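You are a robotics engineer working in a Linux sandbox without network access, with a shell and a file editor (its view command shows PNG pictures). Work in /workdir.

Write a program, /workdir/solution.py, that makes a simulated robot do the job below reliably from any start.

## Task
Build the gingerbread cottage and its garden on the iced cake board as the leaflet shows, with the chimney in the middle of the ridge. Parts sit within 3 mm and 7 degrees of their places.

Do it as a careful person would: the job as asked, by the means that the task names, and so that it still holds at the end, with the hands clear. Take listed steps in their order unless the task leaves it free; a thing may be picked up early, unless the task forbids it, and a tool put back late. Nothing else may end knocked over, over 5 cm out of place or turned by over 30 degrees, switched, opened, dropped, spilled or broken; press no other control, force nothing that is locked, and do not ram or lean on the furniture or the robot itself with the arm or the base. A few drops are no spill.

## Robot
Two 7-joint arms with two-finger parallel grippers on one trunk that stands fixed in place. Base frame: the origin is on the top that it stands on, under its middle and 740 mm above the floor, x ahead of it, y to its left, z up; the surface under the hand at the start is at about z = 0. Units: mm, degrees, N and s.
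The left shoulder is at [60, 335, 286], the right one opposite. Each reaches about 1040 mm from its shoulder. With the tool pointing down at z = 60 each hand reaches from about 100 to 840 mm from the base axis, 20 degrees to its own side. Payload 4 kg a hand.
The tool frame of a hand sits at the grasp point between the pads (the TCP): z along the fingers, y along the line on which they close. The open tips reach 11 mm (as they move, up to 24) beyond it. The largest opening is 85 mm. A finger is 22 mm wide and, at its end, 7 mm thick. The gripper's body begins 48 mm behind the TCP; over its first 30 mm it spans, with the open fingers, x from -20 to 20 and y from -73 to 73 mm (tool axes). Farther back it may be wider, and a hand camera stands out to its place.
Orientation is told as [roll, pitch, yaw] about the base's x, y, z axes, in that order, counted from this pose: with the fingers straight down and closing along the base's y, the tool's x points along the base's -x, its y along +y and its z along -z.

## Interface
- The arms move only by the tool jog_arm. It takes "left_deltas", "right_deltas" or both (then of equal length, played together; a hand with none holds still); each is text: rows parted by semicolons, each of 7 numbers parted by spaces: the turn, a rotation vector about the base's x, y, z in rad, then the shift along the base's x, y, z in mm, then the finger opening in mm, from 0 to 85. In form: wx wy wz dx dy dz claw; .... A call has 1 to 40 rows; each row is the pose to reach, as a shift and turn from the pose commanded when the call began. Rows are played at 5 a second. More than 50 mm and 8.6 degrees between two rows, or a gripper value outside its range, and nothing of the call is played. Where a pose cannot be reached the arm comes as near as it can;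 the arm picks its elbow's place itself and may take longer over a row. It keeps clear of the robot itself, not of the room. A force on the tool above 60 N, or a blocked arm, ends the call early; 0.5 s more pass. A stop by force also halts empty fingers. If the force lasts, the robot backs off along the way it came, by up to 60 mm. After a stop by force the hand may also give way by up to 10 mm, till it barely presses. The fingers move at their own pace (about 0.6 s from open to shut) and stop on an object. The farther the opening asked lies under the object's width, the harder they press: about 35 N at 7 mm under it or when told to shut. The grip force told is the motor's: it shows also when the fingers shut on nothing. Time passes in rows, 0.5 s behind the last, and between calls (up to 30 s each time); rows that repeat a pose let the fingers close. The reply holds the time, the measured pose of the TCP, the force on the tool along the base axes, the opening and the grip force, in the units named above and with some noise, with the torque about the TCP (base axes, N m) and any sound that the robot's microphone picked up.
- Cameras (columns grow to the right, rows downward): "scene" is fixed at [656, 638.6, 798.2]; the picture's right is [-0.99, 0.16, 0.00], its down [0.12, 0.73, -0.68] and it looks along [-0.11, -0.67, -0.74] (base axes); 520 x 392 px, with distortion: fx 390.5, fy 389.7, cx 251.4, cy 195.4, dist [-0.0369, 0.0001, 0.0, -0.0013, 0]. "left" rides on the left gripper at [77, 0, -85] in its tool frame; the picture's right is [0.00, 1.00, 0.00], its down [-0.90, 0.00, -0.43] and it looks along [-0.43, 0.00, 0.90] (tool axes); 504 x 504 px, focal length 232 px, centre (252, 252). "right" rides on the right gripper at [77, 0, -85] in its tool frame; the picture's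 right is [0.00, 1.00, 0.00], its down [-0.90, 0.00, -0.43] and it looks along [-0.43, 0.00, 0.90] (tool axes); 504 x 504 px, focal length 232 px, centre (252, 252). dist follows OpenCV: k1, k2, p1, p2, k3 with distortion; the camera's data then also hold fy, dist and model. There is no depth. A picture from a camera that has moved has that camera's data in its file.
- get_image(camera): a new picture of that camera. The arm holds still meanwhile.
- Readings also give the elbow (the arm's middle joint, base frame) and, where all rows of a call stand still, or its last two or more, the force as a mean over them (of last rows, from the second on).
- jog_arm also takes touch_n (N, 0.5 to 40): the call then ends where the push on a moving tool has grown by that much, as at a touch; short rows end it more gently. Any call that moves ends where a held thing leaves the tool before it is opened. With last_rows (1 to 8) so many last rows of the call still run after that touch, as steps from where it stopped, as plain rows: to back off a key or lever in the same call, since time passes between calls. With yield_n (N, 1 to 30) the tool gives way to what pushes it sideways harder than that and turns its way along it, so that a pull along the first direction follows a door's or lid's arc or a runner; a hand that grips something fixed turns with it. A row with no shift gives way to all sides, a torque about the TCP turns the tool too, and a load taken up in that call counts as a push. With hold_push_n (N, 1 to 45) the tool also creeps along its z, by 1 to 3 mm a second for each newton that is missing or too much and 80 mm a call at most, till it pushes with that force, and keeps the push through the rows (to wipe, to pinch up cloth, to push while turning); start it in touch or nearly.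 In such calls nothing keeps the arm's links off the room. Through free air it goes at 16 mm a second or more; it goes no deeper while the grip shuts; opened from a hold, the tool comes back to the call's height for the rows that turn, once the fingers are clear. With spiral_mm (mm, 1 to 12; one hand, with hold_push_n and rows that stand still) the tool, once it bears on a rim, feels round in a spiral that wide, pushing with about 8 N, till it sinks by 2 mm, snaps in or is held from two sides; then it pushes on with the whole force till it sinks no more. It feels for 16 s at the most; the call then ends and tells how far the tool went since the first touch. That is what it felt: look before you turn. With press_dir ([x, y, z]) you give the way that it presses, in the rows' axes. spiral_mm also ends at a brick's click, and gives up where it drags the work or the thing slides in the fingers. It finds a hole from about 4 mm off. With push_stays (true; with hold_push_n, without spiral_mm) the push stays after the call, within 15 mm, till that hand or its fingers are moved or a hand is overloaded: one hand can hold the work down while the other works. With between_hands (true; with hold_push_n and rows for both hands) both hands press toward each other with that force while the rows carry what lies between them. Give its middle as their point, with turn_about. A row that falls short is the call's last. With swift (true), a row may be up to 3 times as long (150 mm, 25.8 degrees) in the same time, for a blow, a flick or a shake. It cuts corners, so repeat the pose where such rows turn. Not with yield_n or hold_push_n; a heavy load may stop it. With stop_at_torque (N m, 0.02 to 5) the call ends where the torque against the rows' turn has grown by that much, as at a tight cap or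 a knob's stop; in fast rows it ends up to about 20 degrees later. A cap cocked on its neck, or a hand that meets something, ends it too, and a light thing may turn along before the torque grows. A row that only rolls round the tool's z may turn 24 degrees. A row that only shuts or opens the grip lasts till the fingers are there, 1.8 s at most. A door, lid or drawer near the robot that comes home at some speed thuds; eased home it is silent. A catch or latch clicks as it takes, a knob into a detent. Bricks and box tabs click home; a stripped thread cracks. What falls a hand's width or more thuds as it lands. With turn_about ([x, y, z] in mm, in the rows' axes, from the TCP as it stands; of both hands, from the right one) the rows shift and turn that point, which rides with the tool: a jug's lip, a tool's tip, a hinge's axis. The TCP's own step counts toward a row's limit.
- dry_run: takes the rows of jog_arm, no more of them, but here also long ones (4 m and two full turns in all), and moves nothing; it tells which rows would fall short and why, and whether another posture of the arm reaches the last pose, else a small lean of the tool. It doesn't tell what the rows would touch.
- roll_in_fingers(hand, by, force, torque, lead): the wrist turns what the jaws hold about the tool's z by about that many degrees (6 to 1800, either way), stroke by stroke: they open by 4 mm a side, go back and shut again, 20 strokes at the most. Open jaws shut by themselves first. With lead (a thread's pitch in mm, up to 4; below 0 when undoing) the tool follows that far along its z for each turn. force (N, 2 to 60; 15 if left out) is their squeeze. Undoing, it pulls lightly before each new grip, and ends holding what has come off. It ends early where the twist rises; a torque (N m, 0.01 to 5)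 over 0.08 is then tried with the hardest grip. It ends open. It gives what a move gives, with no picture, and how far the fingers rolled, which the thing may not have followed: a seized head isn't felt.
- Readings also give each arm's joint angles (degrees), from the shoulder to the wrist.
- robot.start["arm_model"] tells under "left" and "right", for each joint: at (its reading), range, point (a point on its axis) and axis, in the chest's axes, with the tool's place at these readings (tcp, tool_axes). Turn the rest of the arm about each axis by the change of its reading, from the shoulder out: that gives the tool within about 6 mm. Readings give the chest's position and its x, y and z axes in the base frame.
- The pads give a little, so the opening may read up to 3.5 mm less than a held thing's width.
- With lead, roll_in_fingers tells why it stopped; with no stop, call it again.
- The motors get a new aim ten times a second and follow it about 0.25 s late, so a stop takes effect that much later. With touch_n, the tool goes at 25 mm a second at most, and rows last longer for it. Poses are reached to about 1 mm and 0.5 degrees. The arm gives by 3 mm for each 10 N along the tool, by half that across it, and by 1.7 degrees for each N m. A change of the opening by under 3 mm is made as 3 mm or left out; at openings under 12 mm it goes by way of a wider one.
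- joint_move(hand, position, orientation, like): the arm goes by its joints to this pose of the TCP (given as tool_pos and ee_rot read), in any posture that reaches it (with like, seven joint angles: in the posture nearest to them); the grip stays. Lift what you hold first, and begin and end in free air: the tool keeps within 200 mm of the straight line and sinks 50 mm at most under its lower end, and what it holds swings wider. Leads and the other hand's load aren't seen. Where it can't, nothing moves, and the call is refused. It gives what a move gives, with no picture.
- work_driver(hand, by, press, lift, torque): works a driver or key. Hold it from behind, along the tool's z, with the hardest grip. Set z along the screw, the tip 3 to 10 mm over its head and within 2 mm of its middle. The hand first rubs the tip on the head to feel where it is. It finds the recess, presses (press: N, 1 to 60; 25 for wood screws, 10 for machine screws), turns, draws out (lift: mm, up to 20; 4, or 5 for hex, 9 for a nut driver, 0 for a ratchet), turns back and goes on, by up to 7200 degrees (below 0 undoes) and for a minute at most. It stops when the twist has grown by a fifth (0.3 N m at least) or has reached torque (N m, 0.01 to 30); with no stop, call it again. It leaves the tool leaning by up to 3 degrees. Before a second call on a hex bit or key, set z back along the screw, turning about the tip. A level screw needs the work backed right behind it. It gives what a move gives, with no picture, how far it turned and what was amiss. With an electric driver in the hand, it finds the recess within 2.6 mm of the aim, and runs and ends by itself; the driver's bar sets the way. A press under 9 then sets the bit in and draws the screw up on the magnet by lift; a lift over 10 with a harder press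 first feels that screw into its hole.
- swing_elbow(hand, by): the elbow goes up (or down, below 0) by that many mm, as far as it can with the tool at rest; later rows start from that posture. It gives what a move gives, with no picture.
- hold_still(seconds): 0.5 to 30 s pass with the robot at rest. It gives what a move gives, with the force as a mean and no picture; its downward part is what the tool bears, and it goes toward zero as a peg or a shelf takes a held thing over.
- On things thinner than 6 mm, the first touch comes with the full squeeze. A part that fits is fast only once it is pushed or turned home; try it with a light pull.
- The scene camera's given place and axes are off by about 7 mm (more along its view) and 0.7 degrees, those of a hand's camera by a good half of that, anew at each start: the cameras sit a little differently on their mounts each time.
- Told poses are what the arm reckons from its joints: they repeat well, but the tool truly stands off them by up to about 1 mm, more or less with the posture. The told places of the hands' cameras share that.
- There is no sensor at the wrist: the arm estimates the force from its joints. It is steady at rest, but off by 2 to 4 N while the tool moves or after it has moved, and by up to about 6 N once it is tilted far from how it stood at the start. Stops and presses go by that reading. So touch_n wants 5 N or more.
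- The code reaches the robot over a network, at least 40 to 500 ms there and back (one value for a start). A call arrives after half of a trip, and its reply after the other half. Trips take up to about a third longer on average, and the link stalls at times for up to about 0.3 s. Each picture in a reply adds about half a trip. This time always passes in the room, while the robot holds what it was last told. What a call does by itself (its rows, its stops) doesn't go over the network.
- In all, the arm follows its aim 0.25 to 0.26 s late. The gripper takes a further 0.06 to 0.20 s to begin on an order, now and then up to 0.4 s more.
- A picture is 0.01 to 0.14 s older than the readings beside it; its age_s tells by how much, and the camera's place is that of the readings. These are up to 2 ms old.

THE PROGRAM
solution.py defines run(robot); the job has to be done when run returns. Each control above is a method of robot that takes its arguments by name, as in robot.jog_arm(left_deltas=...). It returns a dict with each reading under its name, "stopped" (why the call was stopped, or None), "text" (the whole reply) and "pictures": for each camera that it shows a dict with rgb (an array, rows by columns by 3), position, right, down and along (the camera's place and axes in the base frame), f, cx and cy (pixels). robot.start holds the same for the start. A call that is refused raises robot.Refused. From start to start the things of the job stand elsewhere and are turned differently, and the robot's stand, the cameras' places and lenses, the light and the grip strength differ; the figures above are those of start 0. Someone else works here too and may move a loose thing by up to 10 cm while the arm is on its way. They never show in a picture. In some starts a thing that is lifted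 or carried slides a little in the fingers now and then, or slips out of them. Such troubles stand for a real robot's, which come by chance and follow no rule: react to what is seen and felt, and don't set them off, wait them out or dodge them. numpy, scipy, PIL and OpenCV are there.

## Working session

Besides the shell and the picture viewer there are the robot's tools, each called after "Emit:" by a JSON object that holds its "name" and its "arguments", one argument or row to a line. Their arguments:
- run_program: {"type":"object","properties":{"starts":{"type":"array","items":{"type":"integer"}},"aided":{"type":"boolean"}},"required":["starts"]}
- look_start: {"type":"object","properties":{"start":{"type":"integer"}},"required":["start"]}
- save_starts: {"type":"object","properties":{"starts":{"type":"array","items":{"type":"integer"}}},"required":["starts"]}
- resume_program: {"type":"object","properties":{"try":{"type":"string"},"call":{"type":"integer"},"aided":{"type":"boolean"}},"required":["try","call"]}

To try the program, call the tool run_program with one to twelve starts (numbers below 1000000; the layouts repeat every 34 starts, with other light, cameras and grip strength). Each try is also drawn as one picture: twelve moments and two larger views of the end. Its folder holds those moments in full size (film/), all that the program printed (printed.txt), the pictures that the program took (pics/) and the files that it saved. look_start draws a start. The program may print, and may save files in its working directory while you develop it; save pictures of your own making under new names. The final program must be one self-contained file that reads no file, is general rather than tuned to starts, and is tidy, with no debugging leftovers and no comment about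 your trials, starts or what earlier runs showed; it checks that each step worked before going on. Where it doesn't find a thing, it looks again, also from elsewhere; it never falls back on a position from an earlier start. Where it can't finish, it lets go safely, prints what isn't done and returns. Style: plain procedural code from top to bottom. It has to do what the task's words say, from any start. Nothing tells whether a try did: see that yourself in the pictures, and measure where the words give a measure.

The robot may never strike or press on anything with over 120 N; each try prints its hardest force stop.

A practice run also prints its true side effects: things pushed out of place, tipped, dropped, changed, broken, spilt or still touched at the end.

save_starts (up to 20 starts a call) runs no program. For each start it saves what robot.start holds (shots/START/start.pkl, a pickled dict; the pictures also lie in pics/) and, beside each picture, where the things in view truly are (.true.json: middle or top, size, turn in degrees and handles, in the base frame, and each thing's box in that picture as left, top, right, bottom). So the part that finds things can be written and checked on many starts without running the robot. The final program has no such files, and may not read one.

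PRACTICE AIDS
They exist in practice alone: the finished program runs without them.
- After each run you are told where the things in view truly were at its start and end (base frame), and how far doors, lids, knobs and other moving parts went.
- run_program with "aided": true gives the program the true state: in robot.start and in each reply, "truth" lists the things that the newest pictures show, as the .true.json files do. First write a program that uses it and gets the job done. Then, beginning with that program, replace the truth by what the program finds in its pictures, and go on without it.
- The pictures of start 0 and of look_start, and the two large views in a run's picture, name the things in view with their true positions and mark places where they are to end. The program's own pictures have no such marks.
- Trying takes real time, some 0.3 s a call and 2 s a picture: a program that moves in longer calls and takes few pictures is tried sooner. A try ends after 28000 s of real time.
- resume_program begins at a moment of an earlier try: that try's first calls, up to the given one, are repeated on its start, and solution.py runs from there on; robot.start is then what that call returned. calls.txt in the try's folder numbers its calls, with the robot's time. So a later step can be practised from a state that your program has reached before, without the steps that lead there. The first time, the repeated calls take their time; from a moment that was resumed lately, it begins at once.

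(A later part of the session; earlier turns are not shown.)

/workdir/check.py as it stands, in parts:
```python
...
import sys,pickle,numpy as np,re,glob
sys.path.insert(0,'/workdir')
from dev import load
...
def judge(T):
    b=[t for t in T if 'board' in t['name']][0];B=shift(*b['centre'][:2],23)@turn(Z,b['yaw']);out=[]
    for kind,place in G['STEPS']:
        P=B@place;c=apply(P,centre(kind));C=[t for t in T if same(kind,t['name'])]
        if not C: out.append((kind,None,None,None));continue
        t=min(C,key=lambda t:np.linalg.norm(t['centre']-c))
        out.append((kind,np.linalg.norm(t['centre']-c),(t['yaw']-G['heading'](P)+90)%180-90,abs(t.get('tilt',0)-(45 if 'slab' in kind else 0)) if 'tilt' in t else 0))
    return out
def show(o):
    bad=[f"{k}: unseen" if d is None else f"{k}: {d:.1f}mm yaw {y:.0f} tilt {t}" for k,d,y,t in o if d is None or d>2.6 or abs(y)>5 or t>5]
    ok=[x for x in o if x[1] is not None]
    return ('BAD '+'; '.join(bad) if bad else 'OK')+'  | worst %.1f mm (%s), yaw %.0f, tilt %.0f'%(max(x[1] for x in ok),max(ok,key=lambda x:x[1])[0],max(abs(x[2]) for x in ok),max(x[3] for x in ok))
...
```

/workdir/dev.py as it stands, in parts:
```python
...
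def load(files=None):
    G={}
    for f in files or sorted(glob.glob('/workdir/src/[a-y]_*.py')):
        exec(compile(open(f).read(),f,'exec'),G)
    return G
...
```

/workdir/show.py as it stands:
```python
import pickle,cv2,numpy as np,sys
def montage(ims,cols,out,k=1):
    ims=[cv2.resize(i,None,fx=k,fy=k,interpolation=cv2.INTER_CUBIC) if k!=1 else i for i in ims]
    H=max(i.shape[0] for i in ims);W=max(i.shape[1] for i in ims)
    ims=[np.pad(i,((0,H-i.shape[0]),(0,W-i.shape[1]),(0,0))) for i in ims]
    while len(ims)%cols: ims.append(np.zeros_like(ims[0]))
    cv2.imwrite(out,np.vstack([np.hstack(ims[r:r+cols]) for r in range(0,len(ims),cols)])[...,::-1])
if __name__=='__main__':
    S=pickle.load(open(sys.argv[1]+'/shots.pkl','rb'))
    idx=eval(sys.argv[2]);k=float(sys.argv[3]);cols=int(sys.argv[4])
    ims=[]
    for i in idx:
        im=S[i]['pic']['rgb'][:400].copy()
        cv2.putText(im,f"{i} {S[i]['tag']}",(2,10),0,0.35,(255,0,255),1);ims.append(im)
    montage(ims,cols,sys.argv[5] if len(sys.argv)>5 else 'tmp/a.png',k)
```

Emit:
{"name": "run_program", "arguments": {
  "starts": [102,105,108,110,113,115,117,118,122,124,131,132]
}}

```text
start 102: the program ran to its end; ended at 759 s after 360 calls; force stops 0; side effects: none; picture: runs/022_start102/film.png
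truly, at the start (base frame, mm): iced cake board middle [546.0, 35.0, 20.0], turned -93.0 degrees; gingerbread side wall middle [509.0, -204.0, 38.0], turned 91.0 degrees; gingerbread side wall middle [502.0, 286.0, 38.0], turned 91.0 degrees; gingerbread door gable middle [379.0, -206.0, 66.0], turned 91.0 degrees; gingerbread window gable middle [372.0, 284.0, 66.0], turned 91.0 degrees; gingerbread roof slab middle [444.0, -205.0, 53.0], turned 91.0 degrees; gingerbread roof slab middle [437.0, 285.0, 53.0], turned 91.0 degrees; gingerbread lower tree half middle [568.0, 257.0, 42.0], turned 91.0 degrees; gingerbread upper tree half middle [566.0, 352.0, 52.0], turned 91.0 degrees; gingerbread tall sunflower middle [576.0, -303.0, 56.0], turned 91.0 degrees; gingerbread short sunflower middle [575.0, -233.0, 41.0], turned 91.0 degrees; gingerbread short sunflower middle [574.0, -163.0, 41.0], turned 91.0 degrees; gingerbread cat middle [640.0, -277.0, 36.0], turned 91.0 degrees; gingerbread fence middle [639.0, -182.0, 25.0], turned 91.0 degrees; gingerbread fence middle [633.0, 268.0, 25.0], turned 91.0 degrees; gingerbread chimney middle [674.0, 322.0, 29.0], turned -75.0 degrees
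truly, at the end (base frame, mm): iced cake board middle [546.0, 35.0, 20.0], turned -93.0 degrees; gingerbread side wall middle [588.0, -7.0, 52.0], turned -3.0 degrees; gingerbread side wall middle [593.0, 73.0, 52.0], turned 177.0 degrees; gingerbread door gable middle [547.0, 35.0, 80.0], turned 87.0 degrees; gingerbread window gable middle [635.0, 31.0, 80.0], turned -94.0 degrees; gingerbread roof slab middle [594.0, 67.0, 108.0], turned 177.0 degrees; gingerbread roof slab middle [589.0, -1.0, 108.0], turned -3.0 degrees; gingerbread lower tree half middle [600.0, -76.0, 56.0], turned 87.0 degrees; gingerbread upper tree half middle [600.0, -76.0, 66.0], turned 177.0 degrees; gingerbread tall sunflower middle [632.0, 143.0, 70.0], turned -93.0 degrees; gingerbread short sunflower middle [553.0, 147.0, 55.0], turned -92.0 degrees; gingerbread short sunflower middle [510.0, -75.0, 55.0], turned 87.0 degrees; gingerbread cat middle [498.0, 86.0, 50.0], turned -93.0 degrees; gingerbread fence middle [444.0, -44.0, 39.0], turned 86.0 degrees; gingerbread chimney middle [591.0, 33.0, 155.0], turned 87.0 degrees; sponge middle [365.0, 705.0, 156.0]

start 105: the program ran to its end; ended at 742 s after 351 calls; force stops 0; side effects: none; picture: runs/022_start105/film.png
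truly, at the start (base frame, mm): iced cake board middle [454.0, -34.0, 20.0], turned 89.0 degrees; gingerbread side wall middle [453.0, -279.0, 38.0], turned 89.0 degrees; gingerbread side wall middle [464.0, 211.0, 38.0], turned 89.0 degrees; gingerbread door gable middle [323.0, -276.0, 66.0], turned 89.0 degrees; gingerbread window gable middle [334.0, 214.0, 66.0], turned 89.0 degrees; gingerbread roof slab middle [388.0, -278.0, 53.0], turned 89.0 degrees; gingerbread roof slab middle [399.0, 212.0, 53.0], turned 89.0 degrees; gingerbread lower tree half middle [529.0, 179.0, 42.0], turned 89.0 degrees; gingerbread upper tree half middle [531.0, 274.0, 52.0], turned 89.0 degrees; gingerbread tall sunflower middle [515.0, -381.0, 56.0], turned 89.0 degrees; gingerbread short sunflower middle [517.0, -311.0, 41.0], turned 89.0 degrees; gingerbread short sunflower middle [519.0, -241.0, 41.0], turned 89.0 degrees; gingerbread cat middle [581.0, -357.0, 36.0], turned 89.0 degrees; gingerbread fence middle [583.0, -262.0, 25.0], turned 89.0 degrees; gingerbread fence middle [594.0, 187.0, 25.0], turned 89.0 degrees; gingerbread chimney middle [564.0, 339.0, 29.0], turned 51.0 degrees
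truly, at the end (base frame, mm): iced cake board middle [454.0, -34.0, 20.0], turned 89.0 degrees; gingerbread side wall middle [410.0, 7.0, 52.0], turned 179.0 degrees; gingerbread side wall middle [408.0, -73.0, 52.0], turned 179.0 degrees; gingerbread door gable middle [453.0, -35.0, 80.0], turned 89.0 degrees; gingerbread window gable middle [365.0, -33.0, 80.0], turned 89.0 degrees; gingerbread roof slab middle [410.0, 0.0, 108.0], turned 179.0 degrees; gingerbread roof slab middle [407.0, -67.0, 108.0], turned -1.0 degrees; gingerbread lower tree half middle [397.0, 75.0, 56.0], turned -91.0 degrees; gingerbread upper tree half middle [397.0, 75.0, 66.0], turned 179.0 degrees; gingerbread tall sunflower middle [372.0, -144.0, 70.0], turned -91.0 degrees; gingerbread short sunflower middle [451.0, -146.0, 55.0], turned 89.0 degrees; gingerbread short sunflower middle [486.0, 78.0, 55.0], turned 89.0 degrees; gingerbread cat middle [503.0, -83.0, 50.0], turned 89.0 degrees; gingerbread fence middle [550.0, -122.0, 39.0], turned 89.0 degrees; gingerbread fence middle [553.0, 49.0, 39.0], turned 89.0 degrees; gingerbread chimney middle [409.0, -34.0, 155.0], turned -91.0 degrees

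start 108: the program ran to its end; ended at 830 s after 420 calls; force stops 0; side effects: none; picture: runs/022_start108/film.png
truly, at the start (base frame, mm): iced cake board middle [505.0, 47.0, 20.0], turned 89.0 degrees; gingerbread side wall middle [505.0, -198.0, 38.0], turned 89.0 degrees; gingerbread side wall middle [515.0, 292.0, 38.0], turned 89.0 degrees; gingerbread door gable middle [375.0, -196.0, 66.0], turned 89.0 degrees; gingerbread window gable middle [385.0, 294.0, 66.0], turned 89.0 degrees; gingerbread roof slab middle [440.0, -197.0, 53.0], turned 89.0 degrees; gingerbread roof slab middle [450.0, 293.0, 53.0], turned 89.0 degrees; gingerbread lower tree half middle [580.0, 260.0, 42.0], turned 89.0 degrees; gingerbread upper tree half middle [582.0, 355.0, 52.0], turned 89.0 degrees; gingerbread tall sunflower middle [568.0, -299.0, 56.0], turned 89.0 degrees; gingerbread short sunflower middle [570.0, -230.0, 41.0], turned 89.0 degrees; gingerbread short sunflower middle [571.0, -160.0, 41.0], turned 89.0 degrees; gingerbread cat middle [634.0, -276.0, 36.0], turned 89.0 degrees; gingerbread fence middle [636.0, -181.0, 25.0], turned 89.0 degrees; gingerbread fence middle [645.0, 269.0, 25.0], turned 89.0 degrees; gingerbread chimney middle [666.0, 367.0, 29.0], turned 113.0 degrees
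truly, at the end (base frame, mm): iced cake board middle [505.0, 47.0, 20.0], turned 89.0 degrees; gingerbread side wall middle [462.0, 87.0, 52.0], turned -1.0 degrees; gingerbread side wall middle [460.0, 7.0, 52.0], turned 179.0 degrees; gingerbread door gable middle [505.0, 46.0, 80.0], turned 89.0 degrees; gingerbread window gable middle [417.0, 47.0, 80.0], turned 89.0 degrees; gingerbread roof slab middle [461.0, 80.0, 108.0], turned 179.0 degrees; gingerbread roof slab middle [460.0, 13.0, 108.0], turned -1.0 degrees; gingerbread lower tree half middle [448.0, 156.0, 56.0], turned -91.0 degrees; gingerbread upper tree half middle [448.0, 156.0, 66.0], turned 179.0 degrees; gingerbread tall sunflower middle [424.0, -63.0, 70.0], turned 89.0 degrees; gingerbread short sunflower middle [503.0, -65.0, 55.0], turned 89.0 degrees; gingerbread short sunflower middle [538.0, 158.0, 55.0], turned 89.0 degrees; gingerbread cat middle [555.0, -2.0, 50.0], turned 89.0 degrees; gingerbread fence middle [601.0, -39.0, 39.0], turned 89.0 degrees; gingerbread fence middle [606.0, 130.0, 39.0], turned 89.0 degrees; gingerbread chimney middle [461.0, 46.0, 155.0], turned -91.0 degrees

start 110: the program ran to its end; ended at 1049 s after 488 calls; force stops 0; side effects: none; picture: runs/022_start110/film.png
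truly, at the start (base frame, mm): iced cake board middle [456.0, 21.0, 20.0], turned 44.0 degrees; gingerbread side wall middle [282.0, -151.0, 38.0], turned 44.0 degrees; gingerbread side wall middle [637.0, 186.0, 38.0], turned 44.0 degrees; gingerbread door gable middle [192.0, -57.0, 66.0], turned 44.0 degrees; gingerbread window gable middle [548.0, 281.0, 66.0], turned 44.0 degrees; gingerbread roof slab middle [237.0, -104.0, 53.0], turned 44.0 degrees; gingerbread roof slab middle [592.0, 233.0, 53.0], turned 44.0 degrees; gingerbread lower tree half middle [660.0, 118.0, 42.0], turned 44.0 degrees; gingerbread upper tree half middle [729.0, 184.0, 52.0], turned 44.0 degrees; gingerbread tall sunflower middle [254.0, -267.0, 56.0], turned 44.0 degrees; gingerbread short sunflower middle [305.0, -219.0, 41.0], turned 44.0 degrees; gingerbread short sunflower middle [356.0, -171.0, 41.0], turned 44.0 degrees; gingerbread cat middle [317.0, -297.0, 36.0], turned 44.0 degrees; gingerbread fence middle [386.0, -232.0, 25.0], turned 44.0 degrees; gingerbread fence middle [712.0, 78.0, 25.0], turned 44.0 degrees; gingerbread chimney middle [498.0, 338.0, 16.0], turned 139.0 degrees
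truly, at the end (base frame, mm): iced cake board middle [456.0, 21.0, 20.0], turned 44.0 degrees; gingerbread side wall middle [454.0, 80.0, 52.0], turned 134.0 degrees; gingerbread side wall middle [395.0, 26.0, 52.0], turned -46.0 degrees; gingerbread door gable middle [455.0, 21.0, 80.0], turned 42.0 degrees; gingerbread window gable middle [394.0, 85.0, 80.0], turned 43.0 degrees; gingerbread roof slab middle [450.0, 76.0, 108.0], turned 134.0 degrees; gingerbread roof slab middle [400.0, 30.0, 108.0], turned -46.0 degrees; gingerbread lower tree half middle [493.0, 139.0, 56.0], turned 44.0 degrees; gingerbread upper tree half middle [493.0, 139.0, 66.0], turned 133.0 degrees; gingerbread tall sunflower middle [320.0, 3.0, 70.0], turned 44.0 degrees; gingerbread short sunflower middle [558.0, 77.0, 55.0], turned -136.0 degrees; gingerbread short sunflower middle [375.0, -57.0, 55.0], turned -136.0 degrees; gingerbread cat middle [455.0, -48.0, 50.0], turned 44.0 degrees; gingerbread fence middle [462.0, -108.0, 39.0], turned 44.0 degrees; gingerbread fence middle [585.0, 8.0, 39.0], turned 44.0 degrees; gingerbread chimney middle [424.0, 53.0, 155.0], turned -136.0 degrees

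start 113: the program ran to its end; ended at 773 s after 341 calls; force stops 0; side effects: none; picture: runs/022_start113/film.png
truly, at the start (base frame, mm): iced cake board middle [518.0, -2.0, 20.0], turned 89.0 degrees; gingerbread side wall middle [519.0, -247.0, 38.0], turned 89.0 degrees; gingerbread side wall middle [526.0, 243.0, 38.0], turned 89.0 degrees; gingerbread door gable middle [389.0, -245.0, 66.0], turned 89.0 degrees; gingerbread window gable middle [396.0, 245.0, 66.0], turned 89.0 degrees; gingerbread roof slab middle [454.0, -246.0, 53.0], turned 89.0 degrees; gingerbread roof slab middle [461.0, 244.0, 53.0], turned 89.0 degrees; gingerbread lower tree half middle [591.0, 212.0, 42.0], turned 89.0 degrees; gingerbread upper tree half middle [592.0, 307.0, 52.0], turned 89.0 degrees; gingerbread tall sunflower middle [583.0, -348.0, 56.0], turned 89.0 degrees; gingerbread short sunflower middle [584.0, -278.0, 41.0], turned 89.0 degrees; gingerbread short sunflower middle [585.0, -208.0, 41.0], turned 89.0 degrees; gingerbread cat middle [648.0, -324.0, 36.0], turned 89.0 degrees; gingerbread fence middle [650.0, -229.0, 25.0], turned 89.0 degrees; gingerbread fence middle [656.0, 221.0, 25.0], turned 89.0 degrees; gingerbread chimney middle [688.0, 206.0, 29.0], turned -116.0 degrees
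truly, at the end (base frame, mm): iced cake board middle [518.0, -2.0, 20.0], turned 89.0 degrees; gingerbread side wall middle [474.0, 39.0, 52.0], turned 0.0 degrees; gingerbread side wall middle [472.0, -41.0, 52.0], turned 180.0 degrees; gingerbread door gable middle [517.0, -1.0, 80.0], turned 89.0 degrees; gingerbread window gable middle [429.0, -1.0, 80.0], turned 89.0 degrees; gingerbread roof slab middle [475.0, 33.0, 108.0], turned 180.0 degrees; gingerbread roof slab middle [472.0, -35.0, 108.0], turned 0.0 degrees; gingerbread lower tree half middle [460.0, 107.0, 56.0], turned -91.0 degrees; gingerbread upper tree half middle [459.0, 107.0, 66.0], turned 179.0 degrees; gingerbread tall sunflower middle [437.0, -113.0, 70.0], turned -91.0 degrees; gingerbread short sunflower middle [516.0, -113.0, 55.0], turned 89.0 degrees; gingerbread short sunflower middle [550.0, 110.0, 55.0], turned -91.0 degrees; gingerbread cat middle [567.0, -50.0, 50.0], turned 89.0 degrees; gingerbread fence middle [614.0, -88.0, 39.0], turned 89.0 degrees; gingerbread fence middle [617.0, 82.0, 39.0], turned 89.0 degrees; gingerbread chimney middle [473.0, -1.0, 155.0], turned -90.0 degrees

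start 115: the program ran to its end; ended at 775 s after 354 calls; force stops 0; side effects: none; picture: runs/022_start115/film.png
truly, at the start (base frame, mm): iced cake board middle [455.0, -8.0, 20.0], turned 92.0 degrees; gingerbread side wall middle [467.0, -252.0, 38.0], turned 92.0 degrees; gingerbread side wall middle [452.0, 237.0, 38.0], turned 92.0 degrees; gingerbread door gable middle [337.0, -256.0, 66.0], turned 92.0 degrees; gingerbread window gable middle [322.0, 234.0, 66.0], turned 92.0 degrees; gingerbread roof slab middle [402.0, -254.0, 53.0], turned 92.0 degrees; gingerbread roof slab middle [387.0, 235.0, 53.0], turned 92.0 degrees; gingerbread lower tree half middle [518.0, 209.0, 42.0], turned 92.0 degrees; gingerbread upper tree half middle [515.0, 304.0, 52.0], turned 92.0 degrees; gingerbread tall sunflower middle [535.0, -350.0, 56.0], turned 92.0 degrees; gingerbread short sunflower middle [533.0, -280.0, 41.0], turned 92.0 degrees; gingerbread short sunflower middle [531.0, -211.0, 41.0], turned 92.0 degrees; gingerbread cat middle [599.0, -324.0, 36.0], turned 92.0 degrees; gingerbread fence middle [596.0, -229.0, 25.0], turned 92.0 degrees; gingerbread fence middle [583.0, 221.0, 25.0], turned 92.0 degrees; gingerbread chimney middle [653.0, 322.0, 16.0], turned 139.0 degrees
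truly, at the end (base frame, mm): iced cake board middle [455.0, -8.0, 20.0], turned 92.0 degrees; gingerbread side wall middle [408.0, 31.0, 52.0], turned -178.0 degrees; gingerbread side wall middle [411.0, -49.0, 52.0], turned -178.0 degrees; gingerbread door gable middle [454.0, -8.0, 80.0], turned 92.0 degrees; gingerbread window gable middle [366.0, -11.0, 80.0], turned 92.0 degrees; gingerbread roof slab middle [409.0, 24.0, 108.0], turned -178.0 degrees; gingerbread roof slab middle [411.0, -44.0, 108.0], turned 2.0 degrees; gingerbread lower tree half middle [392.0, 98.0, 56.0], turned -88.0 degrees; gingerbread upper tree half middle [392.0, 98.0, 66.0], turned -178.0 degrees; gingerbread tall sunflower middle [378.0, -122.0, 70.0], turned -88.0 degrees; gingerbread short sunflower middle [458.0, -119.0, 55.0], turned 91.0 degrees; gingerbread short sunflower middle [481.0, 105.0, 55.0], turned 92.0 degrees; gingerbread cat middle [506.0, -54.0, 50.0], turned 91.0 degrees; gingerbread fence middle [556.0, -90.0, 39.0], turned 91.0 degrees; gingerbread fence middle [550.0, 80.0, 39.0], turned 92.0 degrees; gingerbread chimney middle [410.0, -10.0, 155.0], turned 92.0 degrees

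start 117: the program ran to its end; ended at 894 s after 401 calls; force stops 0; side effects: none; picture: runs/022_start117/film.png
truly, at the start (base frame, mm): iced cake board middle [548.0, 124.0, 20.0], turned -171.0 degrees; gingerbread side wall middle [517.0, -138.0, 38.0], turned 92.0 degrees; gingerbread side wall middle [502.0, 351.0, 38.0], turned 92.0 degrees; gingerbread door gable middle [387.0, -142.0, 66.0], turned 92.0 degrees; gingerbread window gable middle [373.0, 347.0, 66.0], turned 92.0 degrees; gingerbread roof slab middle [452.0, -140.0, 53.0], turned 92.0 degrees; gingerbread roof slab middle [438.0, 349.0, 53.0], turned 92.0 degrees; gingerbread lower tree half middle [568.0, 323.0, 42.0], turned 92.0 degrees; gingerbread upper tree half middle [565.0, 418.0, 52.0], turned 92.0 degrees; gingerbread tall sunflower middle [585.0, -236.0, 56.0], turned 92.0 degrees; gingerbread short sunflower middle [583.0, -167.0, 41.0], turned 92.0 degrees; gingerbread short sunflower middle [581.0, -97.0, 41.0], turned 92.0 degrees; gingerbread cat middle [650.0, -210.0, 36.0], turned 92.0 degrees; gingerbread fence middle [647.0, -115.0, 25.0], turned 92.0 degrees; gingerbread fence middle [633.0, 335.0, 25.0], turned 92.0 degrees; gingerbread chimney middle [708.0, 342.0, 16.0], turned -139.0 degrees
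truly, at the end (base frame, mm): iced cake board middle [548.0, 124.0, 20.0], turned -171.0 degrees; gingerbread side wall middle [517.0, 72.0, 52.0], turned 99.0 degrees; gingerbread side wall middle [596.0, 85.0, 52.0], turned 99.0 degrees; gingerbread door gable middle [549.0, 123.0, 80.0], turned -170.0 degrees; gingerbread window gable middle [564.0, 36.0, 80.0], turned -171.0 degrees; gingerbread roof slab middle [523.0, 75.0, 108.0], turned -80.0 degrees; gingerbread roof slab middle [590.0, 85.0, 108.0], turned 100.0 degrees; gingerbread upper tree half middle [452.0, 47.0, 66.0], turned 99.0 degrees; gingerbread tall sunflower middle [672.0, 62.0, 70.0], turned -171.0 degrees; gingerbread short sunflower middle [433.0, 135.0, 55.0], turned 9.0 degrees; gingerbread short sunflower middle [659.0, 142.0, 55.0], turned 10.0 degrees; gingerbread cat middle [588.0, 181.0, 50.0], turned -171.0 degrees; gingerbread fence middle [449.0, 206.0, 39.0], turned -170.0 degrees; gingerbread fence middle [616.0, 233.0, 39.0], turned -171.0 degrees; gingerbread chimney middle [557.0, 79.0, 155.0], turned -170.0 degrees

start 118: the program ran to its end; ended at 743 s after 377 calls; force stops 0; side effects: none; picture: runs/022_start118/film.png
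truly, at the start (base frame, mm): iced cake board middle [508.0, -24.0, 20.0], turned 10.0 degrees; gingerbread side wall middle [511.0, -259.0, 38.0], turned 90.0 degrees; gingerbread side wall middle [511.0, 231.0, 38.0], turned 90.0 degrees; gingerbread door gable middle [381.0, -259.0, 66.0], turned 90.0 degrees; gingerbread window gable middle [381.0, 231.0, 66.0], turned 90.0 degrees; gingerbread roof slab middle [446.0, -259.0, 53.0], turned 90.0 degrees; gingerbread roof slab middle [446.0, 231.0, 53.0], turned 90.0 degrees; gingerbread lower tree half middle [576.0, 201.0, 42.0], turned 90.0 degrees; gingerbread upper tree half middle [576.0, 296.0, 52.0], turned 90.0 degrees; gingerbread tall sunflower middle [576.0, -359.0, 56.0], turned 90.0 degrees; gingerbread short sunflower middle [576.0, -289.0, 41.0], turned 90.0 degrees; gingerbread short sunflower middle [576.0, -219.0, 41.0], turned 90.0 degrees; gingerbread cat middle [641.0, -334.0, 36.0], turned 90.0 degrees; gingerbread fence middle [641.0, -239.0, 25.0], turned 90.0 degrees; gingerbread fence middle [641.0, 211.0, 25.0], turned 90.0 degrees; gingerbread chimney middle [686.0, 454.0, 16.0], turned -98.0 degrees
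truly, at the end (base frame, mm): iced cake board middle [508.0, -24.0, 20.0], turned 10.0 degrees; gingerbread side wall middle [540.0, 28.0, 52.0], turned 101.0 degrees; gingerbread side wall middle [461.0, 13.0, 52.0], turned 101.0 degrees; gingerbread door gable middle [508.0, -23.0, 80.0], turned 11.0 degrees; gingerbread window gable middle [492.0, 64.0, 80.0], turned 10.0 degrees; gingerbread roof slab middle [533.0, 27.0, 108.0], turned 101.0 degrees; gingerbread roof slab middle [467.0, 15.0, 108.0], turned -79.0 degrees; gingerbread lower tree half middle [604.0, 55.0, 56.0], turned -170.0 degrees; gingerbread upper tree half middle [604.0, 55.0, 66.0], turned 100.0 degrees; gingerbread tall sunflower middle [383.0, 35.0, 70.0], turned 10.0 degrees; gingerbread short sunflower middle [399.0, -44.0, 55.0], turned 10.0 degrees; gingerbread short sunflower middle [624.0, -34.0, 55.0], turned -170.0 degrees; gingerbread fence middle [442.0, -136.0, 39.0], turned -170.0 degrees; gingerbread fence middle [609.0, -105.0, 39.0], turned 10.0 degrees; gingerbread chimney middle [500.0, 21.0, 155.0], turned -169.0 degrees; sponge middle [365.0, 655.0, 156.0]

start 122: the program ran to its end; ended at 754 s after 351 calls; force stops 0; side effects: none; picture: runs/022_start122/film.png
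truly, at the start (base frame, mm): iced cake board middle [500.0, 45.0, 20.0], turned 90.0 degrees; gingerbread side wall middle [505.0, -200.0, 38.0], turned 90.0 degrees; gingerbread side wall middle [505.0, 290.0, 38.0], turned 90.0 degrees; gingerbread door gable middle [375.0, -200.0, 66.0], turned 90.0 degrees; gingerbread window gable middle [375.0, 290.0, 66.0], turned 90.0 degrees; gingerbread roof slab middle [440.0, -200.0, 53.0], turned 90.0 degrees; gingerbread roof slab middle [440.0, 290.0, 53.0], turned 90.0 degrees; gingerbread lower tree half middle [570.0, 260.0, 42.0], turned 90.0 degrees; gingerbread upper tree half middle [570.0, 355.0, 52.0], turned 90.0 degrees; gingerbread tall sunflower middle [570.0, -300.0, 56.0], turned 90.0 degrees; gingerbread short sunflower middle [570.0, -230.0, 41.0], turned 90.0 degrees; gingerbread short sunflower middle [570.0, -160.0, 41.0], turned 90.0 degrees; gingerbread cat middle [635.0, -275.0, 36.0], turned 90.0 degrees; gingerbread fence middle [635.0, -180.0, 25.0], turned 90.0 degrees; gingerbread fence middle [635.0, 270.0, 25.0], turned 90.0 degrees; gingerbread chimney middle [707.0, 402.0, 16.0], turned 134.0 degrees
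truly, at the end (base frame, mm): iced cake board middle [500.0, 45.0, 20.0], turned 90.0 degrees; gingerbread side wall middle [455.0, 85.0, 52.0], turned 0.0 degrees; gingerbread side wall middle [455.0, 5.0, 52.0], turned -180.0 degrees; gingerbread door gable middle [500.0, 46.0, 80.0], turned 90.0 degrees; gingerbread window gable middle [411.0, 45.0, 80.0], turned 90.0 degrees; gingerbread roof slab middle [456.0, 79.0, 108.0], turned -180.0 degrees; gingerbread roof slab middle [455.0, 11.0, 108.0], turned 0.0 degrees; gingerbread lower tree half middle [441.0, 153.0, 56.0], turned -90.0 degrees; gingerbread upper tree half middle [441.0, 153.0, 66.0], turned 180.0 degrees; gingerbread tall sunflower middle [420.0, -66.0, 70.0], turned -89.0 degrees; gingerbread short sunflower middle [500.0, -67.0, 55.0], turned 91.0 degrees; gingerbread short sunflower middle [530.0, 157.0, 55.0], turned 90.0 degrees; gingerbread cat middle [550.0, -3.0, 50.0], turned 90.0 degrees; gingerbread fence middle [598.0, -40.0, 39.0], turned 90.0 degrees; gingerbread fence middle [598.0, 130.0, 39.0], turned 90.0 degrees; gingerbread chimney middle [455.0, 45.0, 155.0], turned 90.0 degrees

start 124: the program ran to its end; ended at 738 s after 344 calls; force stops 0; side effects: none; picture: runs/022_start124/film.png
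truly, at the start (base frame, mm): iced cake board middle [526.0, -16.0, 20.0], turned -165.0 degrees; gingerbread side wall middle [509.0, -252.0, 38.0], turned 89.0 degrees; gingerbread side wall middle [515.0, 238.0, 38.0], turned 89.0 degrees; gingerbread door gable middle [379.0, -250.0, 66.0], turned 89.0 degrees; gingerbread window gable middle [385.0, 240.0, 66.0], turned 89.0 degrees; gingerbread roof slab middle [444.0, -251.0, 53.0], turned 89.0 degrees; gingerbread roof slab middle [450.0, 239.0, 53.0], turned 89.0 degrees; gingerbread lower tree half middle [580.0, 207.0, 42.0], turned 89.0 degrees; gingerbread upper tree half middle [581.0, 302.0, 52.0], turned 89.0 degrees; gingerbread tall sunflower middle [573.0, -353.0, 56.0], turned 89.0 degrees; gingerbread short sunflower middle [574.0, -283.0, 41.0], turned 89.0 degrees; gingerbread short sunflower middle [575.0, -213.0, 41.0], turned 89.0 degrees; gingerbread cat middle [638.0, -328.0, 36.0], turned 89.0 degrees; gingerbread fence middle [639.0, -233.0, 25.0], turned 89.0 degrees; gingerbread fence middle [645.0, 217.0, 25.0], turned 89.0 degrees; gingerbread chimney middle [619.0, 387.0, 29.0], turned -45.0 degrees
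truly, at the end (base frame, mm): iced cake board middle [526.0, -16.0, 20.0], turned -165.0 degrees; gingerbread side wall middle [499.0, -69.0, 52.0], turned -75.0 degrees; gingerbread side wall middle [577.0, -49.0, 52.0], turned 105.0 degrees; gingerbread door gable middle [527.0, -16.0, 80.0], turned 15.0 degrees; gingerbread window gable middle [549.0, -102.0, 80.0], turned -165.0 degrees; gingerbread roof slab middle [505.0, -67.0, 108.0], turned -75.0 degrees; gingerbread roof slab middle [571.0, -50.0, 108.0], turned 105.0 degrees; gingerbread lower tree half middle [438.0, -102.0, 56.0], turned 15.0 degrees; gingerbread upper tree half middle [438.0, -102.0, 66.0], turned 105.0 degrees; gingerbread tall sunflower middle [655.0, -65.0, 70.0], turned -165.0 degrees; gingerbread short sunflower middle [635.0, 13.0, 55.0], turned -165.0 degrees; gingerbread short sunflower middle [410.0, -15.0, 55.0], turned -165.0 degrees; gingerbread cat middle [559.0, 45.0, 50.0], turned -165.0 degrees; gingerbread fence middle [584.0, 100.0, 39.0], turned -165.0 degrees; gingerbread fence middle [419.0, 57.0, 39.0], turned 15.0 degrees; gingerbread chimney middle [538.0, -59.0, 155.0], turned 15.0 degrees

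start 131: the program ran to its end; ended at 735 s after 340 calls; force stops 0; side effects: none; picture: runs/022_start131/film.png
truly, at the start (base frame, mm): iced cake board middle [495.0, -16.0, 20.0], turned -49.0 degrees; gingerbread side wall middle [278.0, -157.0, 38.0], turned 46.0 degrees; gingerbread side wall middle [620.0, 193.0, 38.0], turned 46.0 degrees; gingerbread door gable middle [185.0, -67.0, 66.0], turned 46.0 degrees; gingerbread window gable middle [527.0, 284.0, 66.0], turned 46.0 degrees; gingerbread roof slab middle [231.0, -112.0, 53.0], turned 46.0 degrees; gingerbread roof slab middle [574.0, 239.0, 53.0], turned 46.0 degrees; gingerbread lower tree half middle [646.0, 126.0, 42.0], turned 46.0 degrees; gingerbread upper tree half middle [712.0, 194.0, 52.0], turned 46.0 degrees; gingerbread tall sunflower middle [255.0, -274.0, 56.0], turned 46.0 degrees; gingerbread short sunflower middle [303.0, -224.0, 41.0], turned 46.0 degrees; gingerbread short sunflower middle [352.0, -174.0, 41.0], turned 46.0 degrees; gingerbread cat middle [318.0, -302.0, 36.0], turned 46.0 degrees; gingerbread fence middle [385.0, -234.0, 25.0], turned 46.0 degrees; gingerbread fence middle [699.0, 88.0, 25.0], turned 46.0 degrees; gingerbread chimney middle [641.0, 80.0, 29.0], turned 46.0 degrees
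truly, at the end (base frame, mm): iced cake board middle [495.0, -16.0, 20.0], turned -49.0 degrees; gingerbread side wall middle [555.0, -16.0, 52.0], turned -139.0 degrees; gingerbread side wall middle [502.0, 44.0, 52.0], turned -139.0 degrees; gingerbread door gable middle [497.0, -15.0, 80.0], turned 131.0 degrees; gingerbread window gable middle [562.0, 43.0, 80.0], turned -48.0 degrees; gingerbread roof slab middle [506.0, 39.0, 108.0], turned -139.0 degrees; gingerbread roof slab middle [552.0, -12.0, 108.0], turned 41.0 degrees; gingerbread lower tree half middle [611.0, -57.0, 56.0], turned -49.0 degrees; gingerbread upper tree half middle [611.0, -57.0, 66.0], turned 42.0 degrees; gingerbread tall sunflower middle [480.0, 121.0, 70.0], turned 131.0 degrees; gingerbread short sunflower middle [547.0, -120.0, 55.0], turned -49.0 degrees; gingerbread short sunflower middle [421.0, 68.0, 55.0], turned 131.0 degrees; gingerbread cat middle [425.0, -13.0, 50.0], turned -49.0 degrees; gingerbread fence middle [365.0, -17.0, 39.0], turned -48.0 degrees; gingerbread fence middle [477.0, -145.0, 39.0], turned 132.0 degrees; gingerbread chimney middle [529.0, 14.0, 155.0], turned -49.0 degrees

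start 132: the program ran to its end; ended at 781 s after 396 calls; force stops 0; side effects: none; picture: runs/022_start132/film.png
truly, at the start (base frame, mm): iced cake board middle [493.0, -57.0, 20.0], turned 90.0 degrees; gingerbread side wall middle [498.0, -302.0, 38.0], turned 90.0 degrees; gingerbread side wall middle [498.0, 188.0, 38.0], turned 90.0 degrees; gingerbread door gable middle [368.0, -302.0, 66.0], turned 90.0 degrees; gingerbread window gable middle [368.0, 188.0, 66.0], turned 90.0 degrees; gingerbread roof slab middle [433.0, -302.0, 53.0], turned 90.0 degrees; gingerbread roof slab middle [433.0, 188.0, 53.0], turned 90.0 degrees; gingerbread lower tree half middle [563.0, 158.0, 42.0], turned 90.0 degrees; gingerbread upper tree half middle [563.0, 253.0, 52.0], turned 90.0 degrees; gingerbread tall sunflower middle [563.0, -402.0, 56.0], turned 90.0 degrees; gingerbread short sunflower middle [563.0, -332.0, 41.0], turned 90.0 degrees; gingerbread short sunflower middle [563.0, -262.0, 41.0], turned 90.0 degrees; gingerbread cat middle [628.0, -377.0, 36.0], turned 90.0 degrees; gingerbread fence middle [628.0, -282.0, 25.0], turned 90.0 degrees; gingerbread fence middle [628.0, 168.0, 25.0], turned 90.0 degrees; gingerbread chimney middle [708.0, 155.0, 15.0], turned 1.0 degrees
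truly, at the end (base frame, mm): iced cake board middle [493.0, -57.0, 20.0], turned 90.0 degrees; gingerbread side wall middle [449.0, -17.0, 52.0], turned 1.0 degrees; gingerbread side wall middle [448.0, -97.0, 52.0], turned 1.0 degrees; gingerbread door gable middle [492.0, -56.0, 80.0], turned 90.0 degrees; gingerbread window gable middle [404.0, -57.0, 80.0], turned 89.0 degrees; gingerbread roof slab middle [449.0, -23.0, 108.0], turned -179.0 degrees; gingerbread roof slab middle [447.0, -90.0, 108.0], turned 1.0 degrees; gingerbread lower tree half middle [433.0, 51.0, 56.0], turned -90.0 degrees; gingerbread upper tree half middle [433.0, 51.0, 66.0], turned -180.0 degrees; gingerbread tall sunflower middle [413.0, -169.0, 70.0], turned -90.0 degrees; gingerbread short sunflower middle [493.0, -168.0, 55.0], turned 90.0 degrees; gingerbread short sunflower middle [523.0, 55.0, 55.0], turned 91.0 degrees; gingerbread cat middle [543.0, -105.0, 50.0], turned 90.0 degrees; gingerbread fence middle [591.0, -142.0, 39.0], turned 90.0 degrees; gingerbread fence middle [590.0, 28.0, 39.0], turned 90.0 degrees; gingerbread chimney middle [448.0, -57.0, 155.0], turned 91.0 degrees
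```

```bash
cd /workdir && cp solution.py tmp/solution_final_022.py && cat > tmp/judge22.py <<'E'
import sys,numpy as np
sys.path.insert(0,'/workdir')
from check import *
N=dict(w='side wall',d='door gable',g='window gable',r='roof slab',l='lower tree half',u='upper tree half',t='tall sunflower',s='short sunflower',c='cat',f='fence',h='chimney',B='board')
D={
102:'B 546 35 20 -93;w 588 -7 52 -3;w 593 73 52 177;d 547 35 80 87;g 635 31 80 -94;r 594 67 108 177;r 589 -1 108 -3;l 600 -76 56 87;u 600 -76 66 177;t 632 143 70 -93;s 553 147 55 -92;s 510 -75 55 87;c 498 86 50 -93;f 444 -44 39 86;h 591 33 155 87',
105:'B 454 -34 20 89;w 410 7 52 179;w 408 -73 52 179;d 453 -35 80 89;g 365 -33 80 89;r 410 0 108 179;r 407 -67 108 -1;l 397 75 56 -91;u 397 75 66 179;t 372 -144 70 -91;s 451 -146 55 89;s 486 78 55 89;c 503 -83 50 89;f 550 -122 39 89;f 553 49 39 89;h 409 -34 155 -91',
108:'B 505 47 20 89;w 462 87 52 -1;w 460 7 52 179;d 505 46 80 89;g 417 47 80 89;r 461 80 108 179;r 460 13 108 -1;l 448 156 56 -91;u 448 156 66 179;t 424 -63 70 89;s 503 -65 55 89;s 538 158 55 89;c 555 -2 50 89;f 601 -39 39 89;f 606 130 39 89;h 461 46 155 -91',
110:'B 456 21 20 44;w 454 80 52 134;w 395 26 52 -46;d 455 21 80 42;g 394 85 80 43;r 450 76 108 134;r 400 30 108 -46;l 493 139 56 44;u 493 139 66 133;t 320 3 70 44;s 558 77 55 -136;s 375 -57 55 -136;c 455 -48 50 44;f 462 -108 39 44;f 585 8 39 44;h 424 53 155 -136',
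113:'B 518 -2 20 89;w 474 39 52 0;w 472 -41 52 180;d 517 -1 80 89;g 429 -1 80 89;r 475 33 108 180;r 472 -35 108 0;l 460 107 56 -91;u 459 107 66 179;t 437 -113 70 -91;s 516 -113 55 89;s 550 110 55 -91;c 567 -50 50 89;f 614 -88 39 89;f 617 82 39 89;h 473 -1 155 -90',
115:'B 455 -8 20 92;w 408 31 52 -178;w 411 -49 52 -178;d 454 -8 80 92;g 366 -11 80 92;r 409 24 108 -178;r 411 -44 108 2;l 392 98 56 -88;u 392 98 66 -178;t 378 -122 70 -88;s 458 -119 55 91;s 481 105 55 92;c 506 -54 50 91;f 556 -90 39 91;f 550 80 39 92;h 410 -10 155 92',
117:'B 548 124 20 -171;w 517 72 52 99;w 596 85 52 99;d 549 123 80 -170;g 564 36 80 -171;r 523 75 108 -80;r 590 85 108 100;u 452 47 66 99;t 672 62 70 -171;s 433 135 55 9;s 659 142 55 10;c 588 181 50 -171;f 449 206 39 -170;f 616 233 39 -171;h 557 79 155 -170',
118:'B 508 -24 20 10;w 540 28 52 101;w 461 13 52 101;d 508 -23 80 11;g 492 64 80 10;r 533 27 108 101;r 467 15 108 -79;l 604 55 56 -170;u 604 55 66 100;t 383 35 70 10;s 399 -44 55 10;s 624 -34 55 -170;f 442 -136 39 -170;f 609 -105 39 10;h 500 21 155 -169',
122:'B 500 45 20 90;w 455 85 52 0;w 455 5 52 -180;d 500 46 80 90;g 411 45 80 90;r 456 79 108 -180;r 455 11 108 0;l 441 153 56 -90;u 441 153 66 180;t 420 -66 70 -89;s 500 -67 55 91;s 530 157 55 90;c 550 -3 50 90;f 598 -40 39 90;f 598 130 39 90;h 455 45 155 90',
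124:'B 526 -16 20 -165;w 499 -69 52 -75;w 577 -49 52 105;d 527 -16 80 15;g 549 -102 80 -165;r 505 -67 108 -75;r 571 -50 108 105;l 438 -102 56 15;u 438 -102 66 105;t 655 -65 70 -165;s 635 13 55 -165;s 410 -15 55 -165;c 559 45 50 -165;f 584 100 39 -165;f 419 57 39 15;h 538 -59 155 15',
131:'B 495 -16 20 -49;w 555 -16 52 -139;w 502 44 52 -139;d 497 -15 80 131;g 562 43 80 -48;r 506 39 108 -139;r 552 -12 108 41;l 611 -57 56 -49;u 611 -57 66 42;t 480 121 70 131;s 547 -120 55 -49;s 421 68 55 131;c 425 -13 50 -49;f 365 -17 39 -48;f 477 -145 39 132;h 529 14 155 -49',
132:'B 493 -57 20 90;w 449 -17 52 1;w 448 -97 52 1;d 492 -56 80 90;g 404 -57 80 89;r 449 -23 108 -179;r 447 -90 108 1;l 433 51 56 -90;u 433 51 66 -180;t 413 -169 70 -90;s 493 -168 55 90;s 523 55 55 91;c 543 -105 50 90;f 591 -142 39 90;f 590 28 39 90;h 448 -57 155 91'}
for k,s in D.items():
    T=[dict(name=N[x[0]],centre=np.array(x[1:4],float),yaw=float(x[4])) for x in (y.split() for y in s.split(';'))]
    o=[(a,None,None,None) if d is None or d>50 else (a,d,y,t) for a,d,y,t in judge(T)]
    print(k,show(o),'| printed:',repr(open(f'runs/022_start{k}/printed.txt').read()))
E
python3 tmp/judge22.py; ls runs/022_start102/film runs/022_start102/pics | tail -30
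```

```text
102 BAD fence: unseen  | worst 1.5 mm (roof slab), yaw 1, tilt 0 | printed: ''
105 OK  | worst 1.4 mm (roof slab), yaw 0, tilt 0 | printed: ''
108 OK  | worst 2.1 mm (chimney), yaw 0, tilt 0 | printed: ''
110 OK  | worst 2.3 mm (tall sunflower), yaw 2, tilt 0 | printed: ''
113 OK  | worst 1.5 mm (roof slab), yaw 1, tilt 0 | printed: ''
115 OK  | worst 1.3 mm (short sunflower), yaw 1, tilt 0 | printed: ''
117 BAD lower tree half: unseen  | worst 2.1 mm (chimney), yaw 1, tilt 0 | printed: ''
118 BAD cat: unseen  | worst 1.4 mm (short sunflower), yaw 1, tilt 0 | printed: ''
122 OK  | worst 1.4 mm (door gable), yaw 1, tilt 0 | printed: ''
124 OK  | worst 1.4 mm (fence), yaw 0, tilt 0 | printed: ''
131 OK  | worst 1.9 mm (tall sunflower), yaw 1, tilt 0 | printed: ''
132 OK  | worst 1.3 mm (roof slab), yaw 1, tilt 0 | printed: ''
342_right.json
342_right.png
352_right.json
352_right.png
356_right.json
356_right.png
359_right.json
359_right.png
363_right.json
363_right.png
365_right.json
365_right.png
375_right.json
375_right.png
379_right.json
379_right.png
382_right.json
382_right.png
386_right.json
386_right.png
390_left.json
390_left.png
394_left.json
394_left.png
398_left.json
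398_left.png
401_left.json
401_left.png
405_left.json
405_left.png
```

View /workdir/runs/022_start102/film.png

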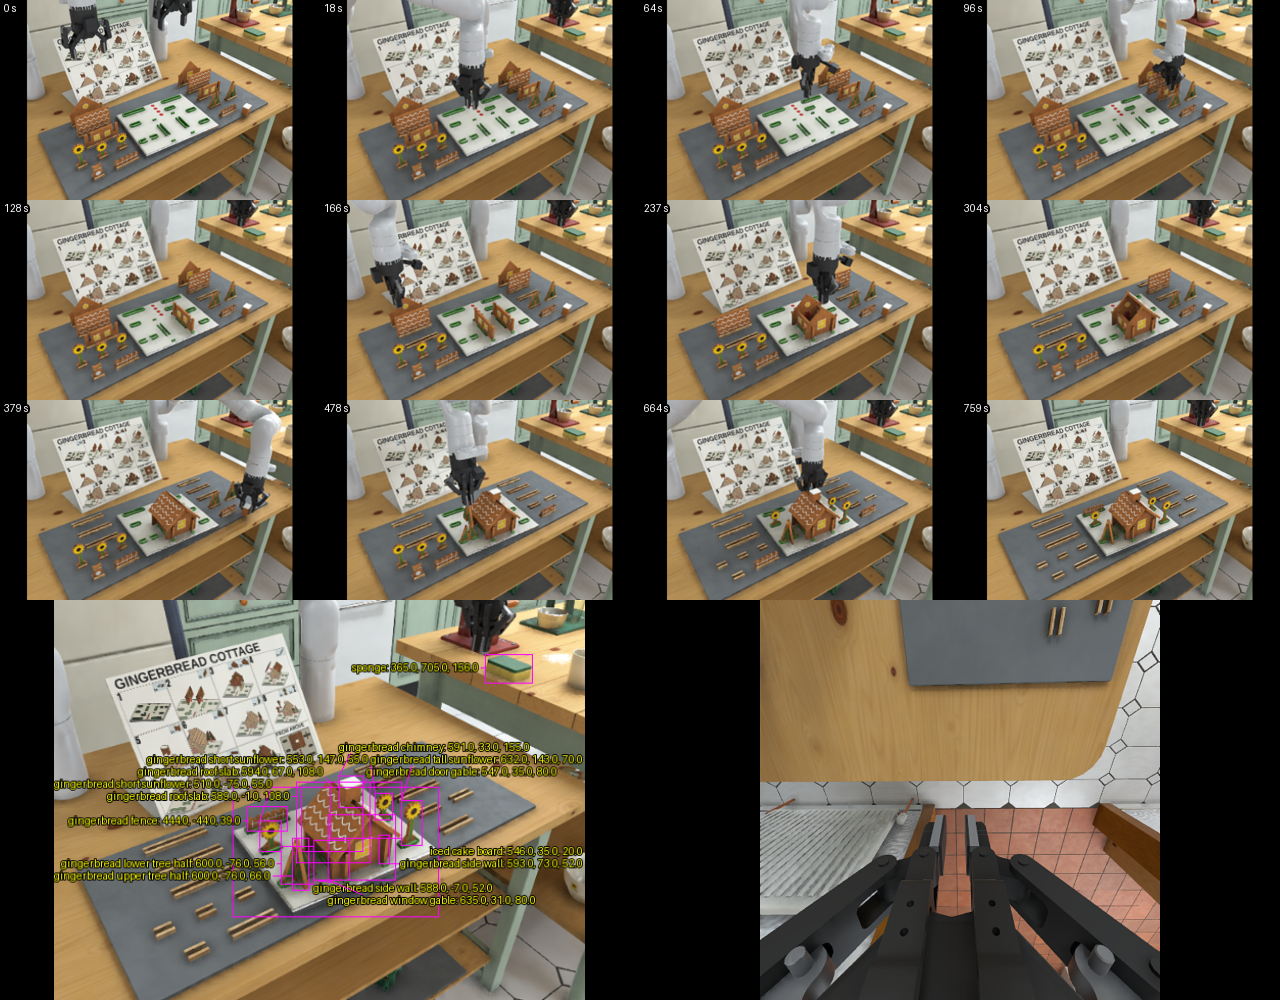

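```bash
cd /workdir && python3 - <<'E'
import glob,cv2,json,numpy as np,sys
sys.path.insert(0,'.')
from show import montage
ims=[]
for k,idx in ((102,(-1,-6)),(117,(-1,-6)),(118,(-1,-6))):
    F=sorted(glob.glob(f'runs/022_start{k}/pics/*.png'))
    for i in idx:
        im=cv2.imread(F[i])[:,:,::-1].copy();cv2.putText(im,f'{k} {F[i].split("/")[-1]}',(4,18),0,0.6,(255,0,255),2);ims.append(im)
montage([ims[i] for i in (0,2,4,1,3,5)],3,'tmp/a.png')
E
```

```text
(no output)
```

View /workdir/tmp/a.png

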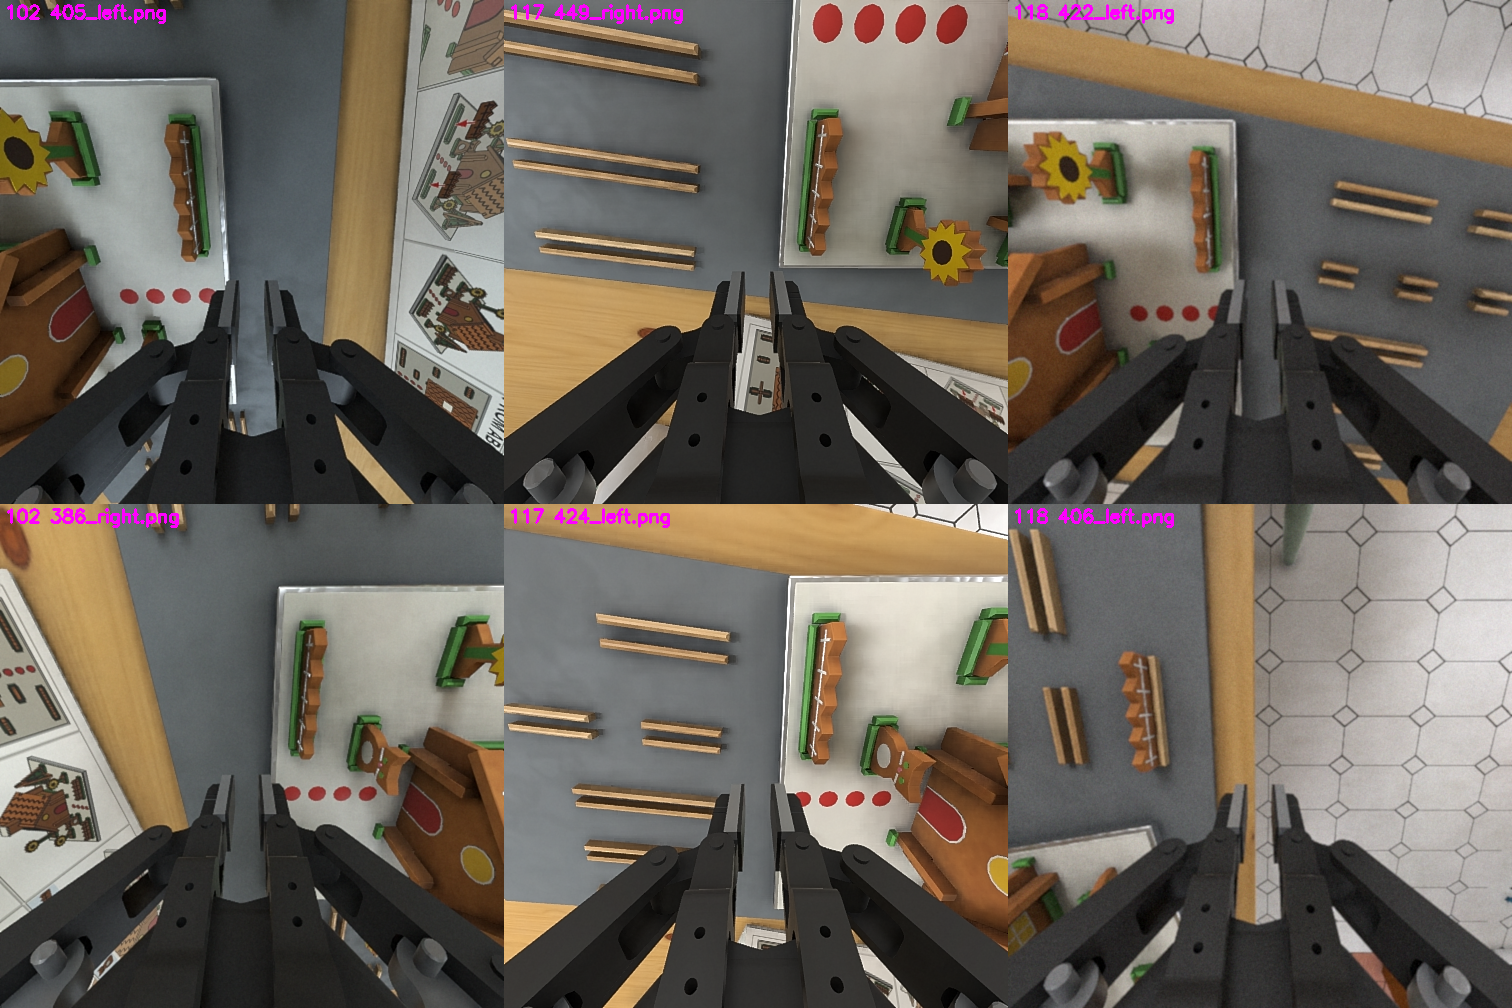

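```bash
cd /workdir && python3 - <<'E'
import glob,cv2,json,numpy as np,sys
sys.path.insert(0,'.')
from show import montage
from dev import load
G=load();ims=[]
for k,B,p in ((117,(548,124,-171),(108,60,25)),(118,(508,-24,10),(-48,-50,25))):
    P=G['apply'](G['shift'](B[0],B[1],23)@G['turn']([0,0,1],B[2]),p);n=0
    for f in sorted(glob.glob(f'runs/022_start{k}/pics/*.png'))[::-1]:
        j=json.load(open(f[:-3]+'json'));im=cv2.imread(f)[:,:,::-1].copy()
        q=np.array([j['right'],j['down'],j['along']])@(P-j['position']);u=q[:2]/q[2]*j['f']+(j['cx'],j['cy'])
        if q[2]>0 and 50<u[0]<454 and 50<u[1]<300:
            c=cv2.resize(cv2.getRectSubPix(im,(168,168),tuple(map(float,u))),None,fx=2,fy=2,interpolation=cv2.INTER_CUBIC)
            cv2.putText(c,f'{k} {f.split("/")[-1]}',(4,18),0,0.6,(255,0,255),2);ims.append(c);n+=1
            if n==4: break
montage(ims,4,'tmp/a.png')
E
```

```text
(no output)
```

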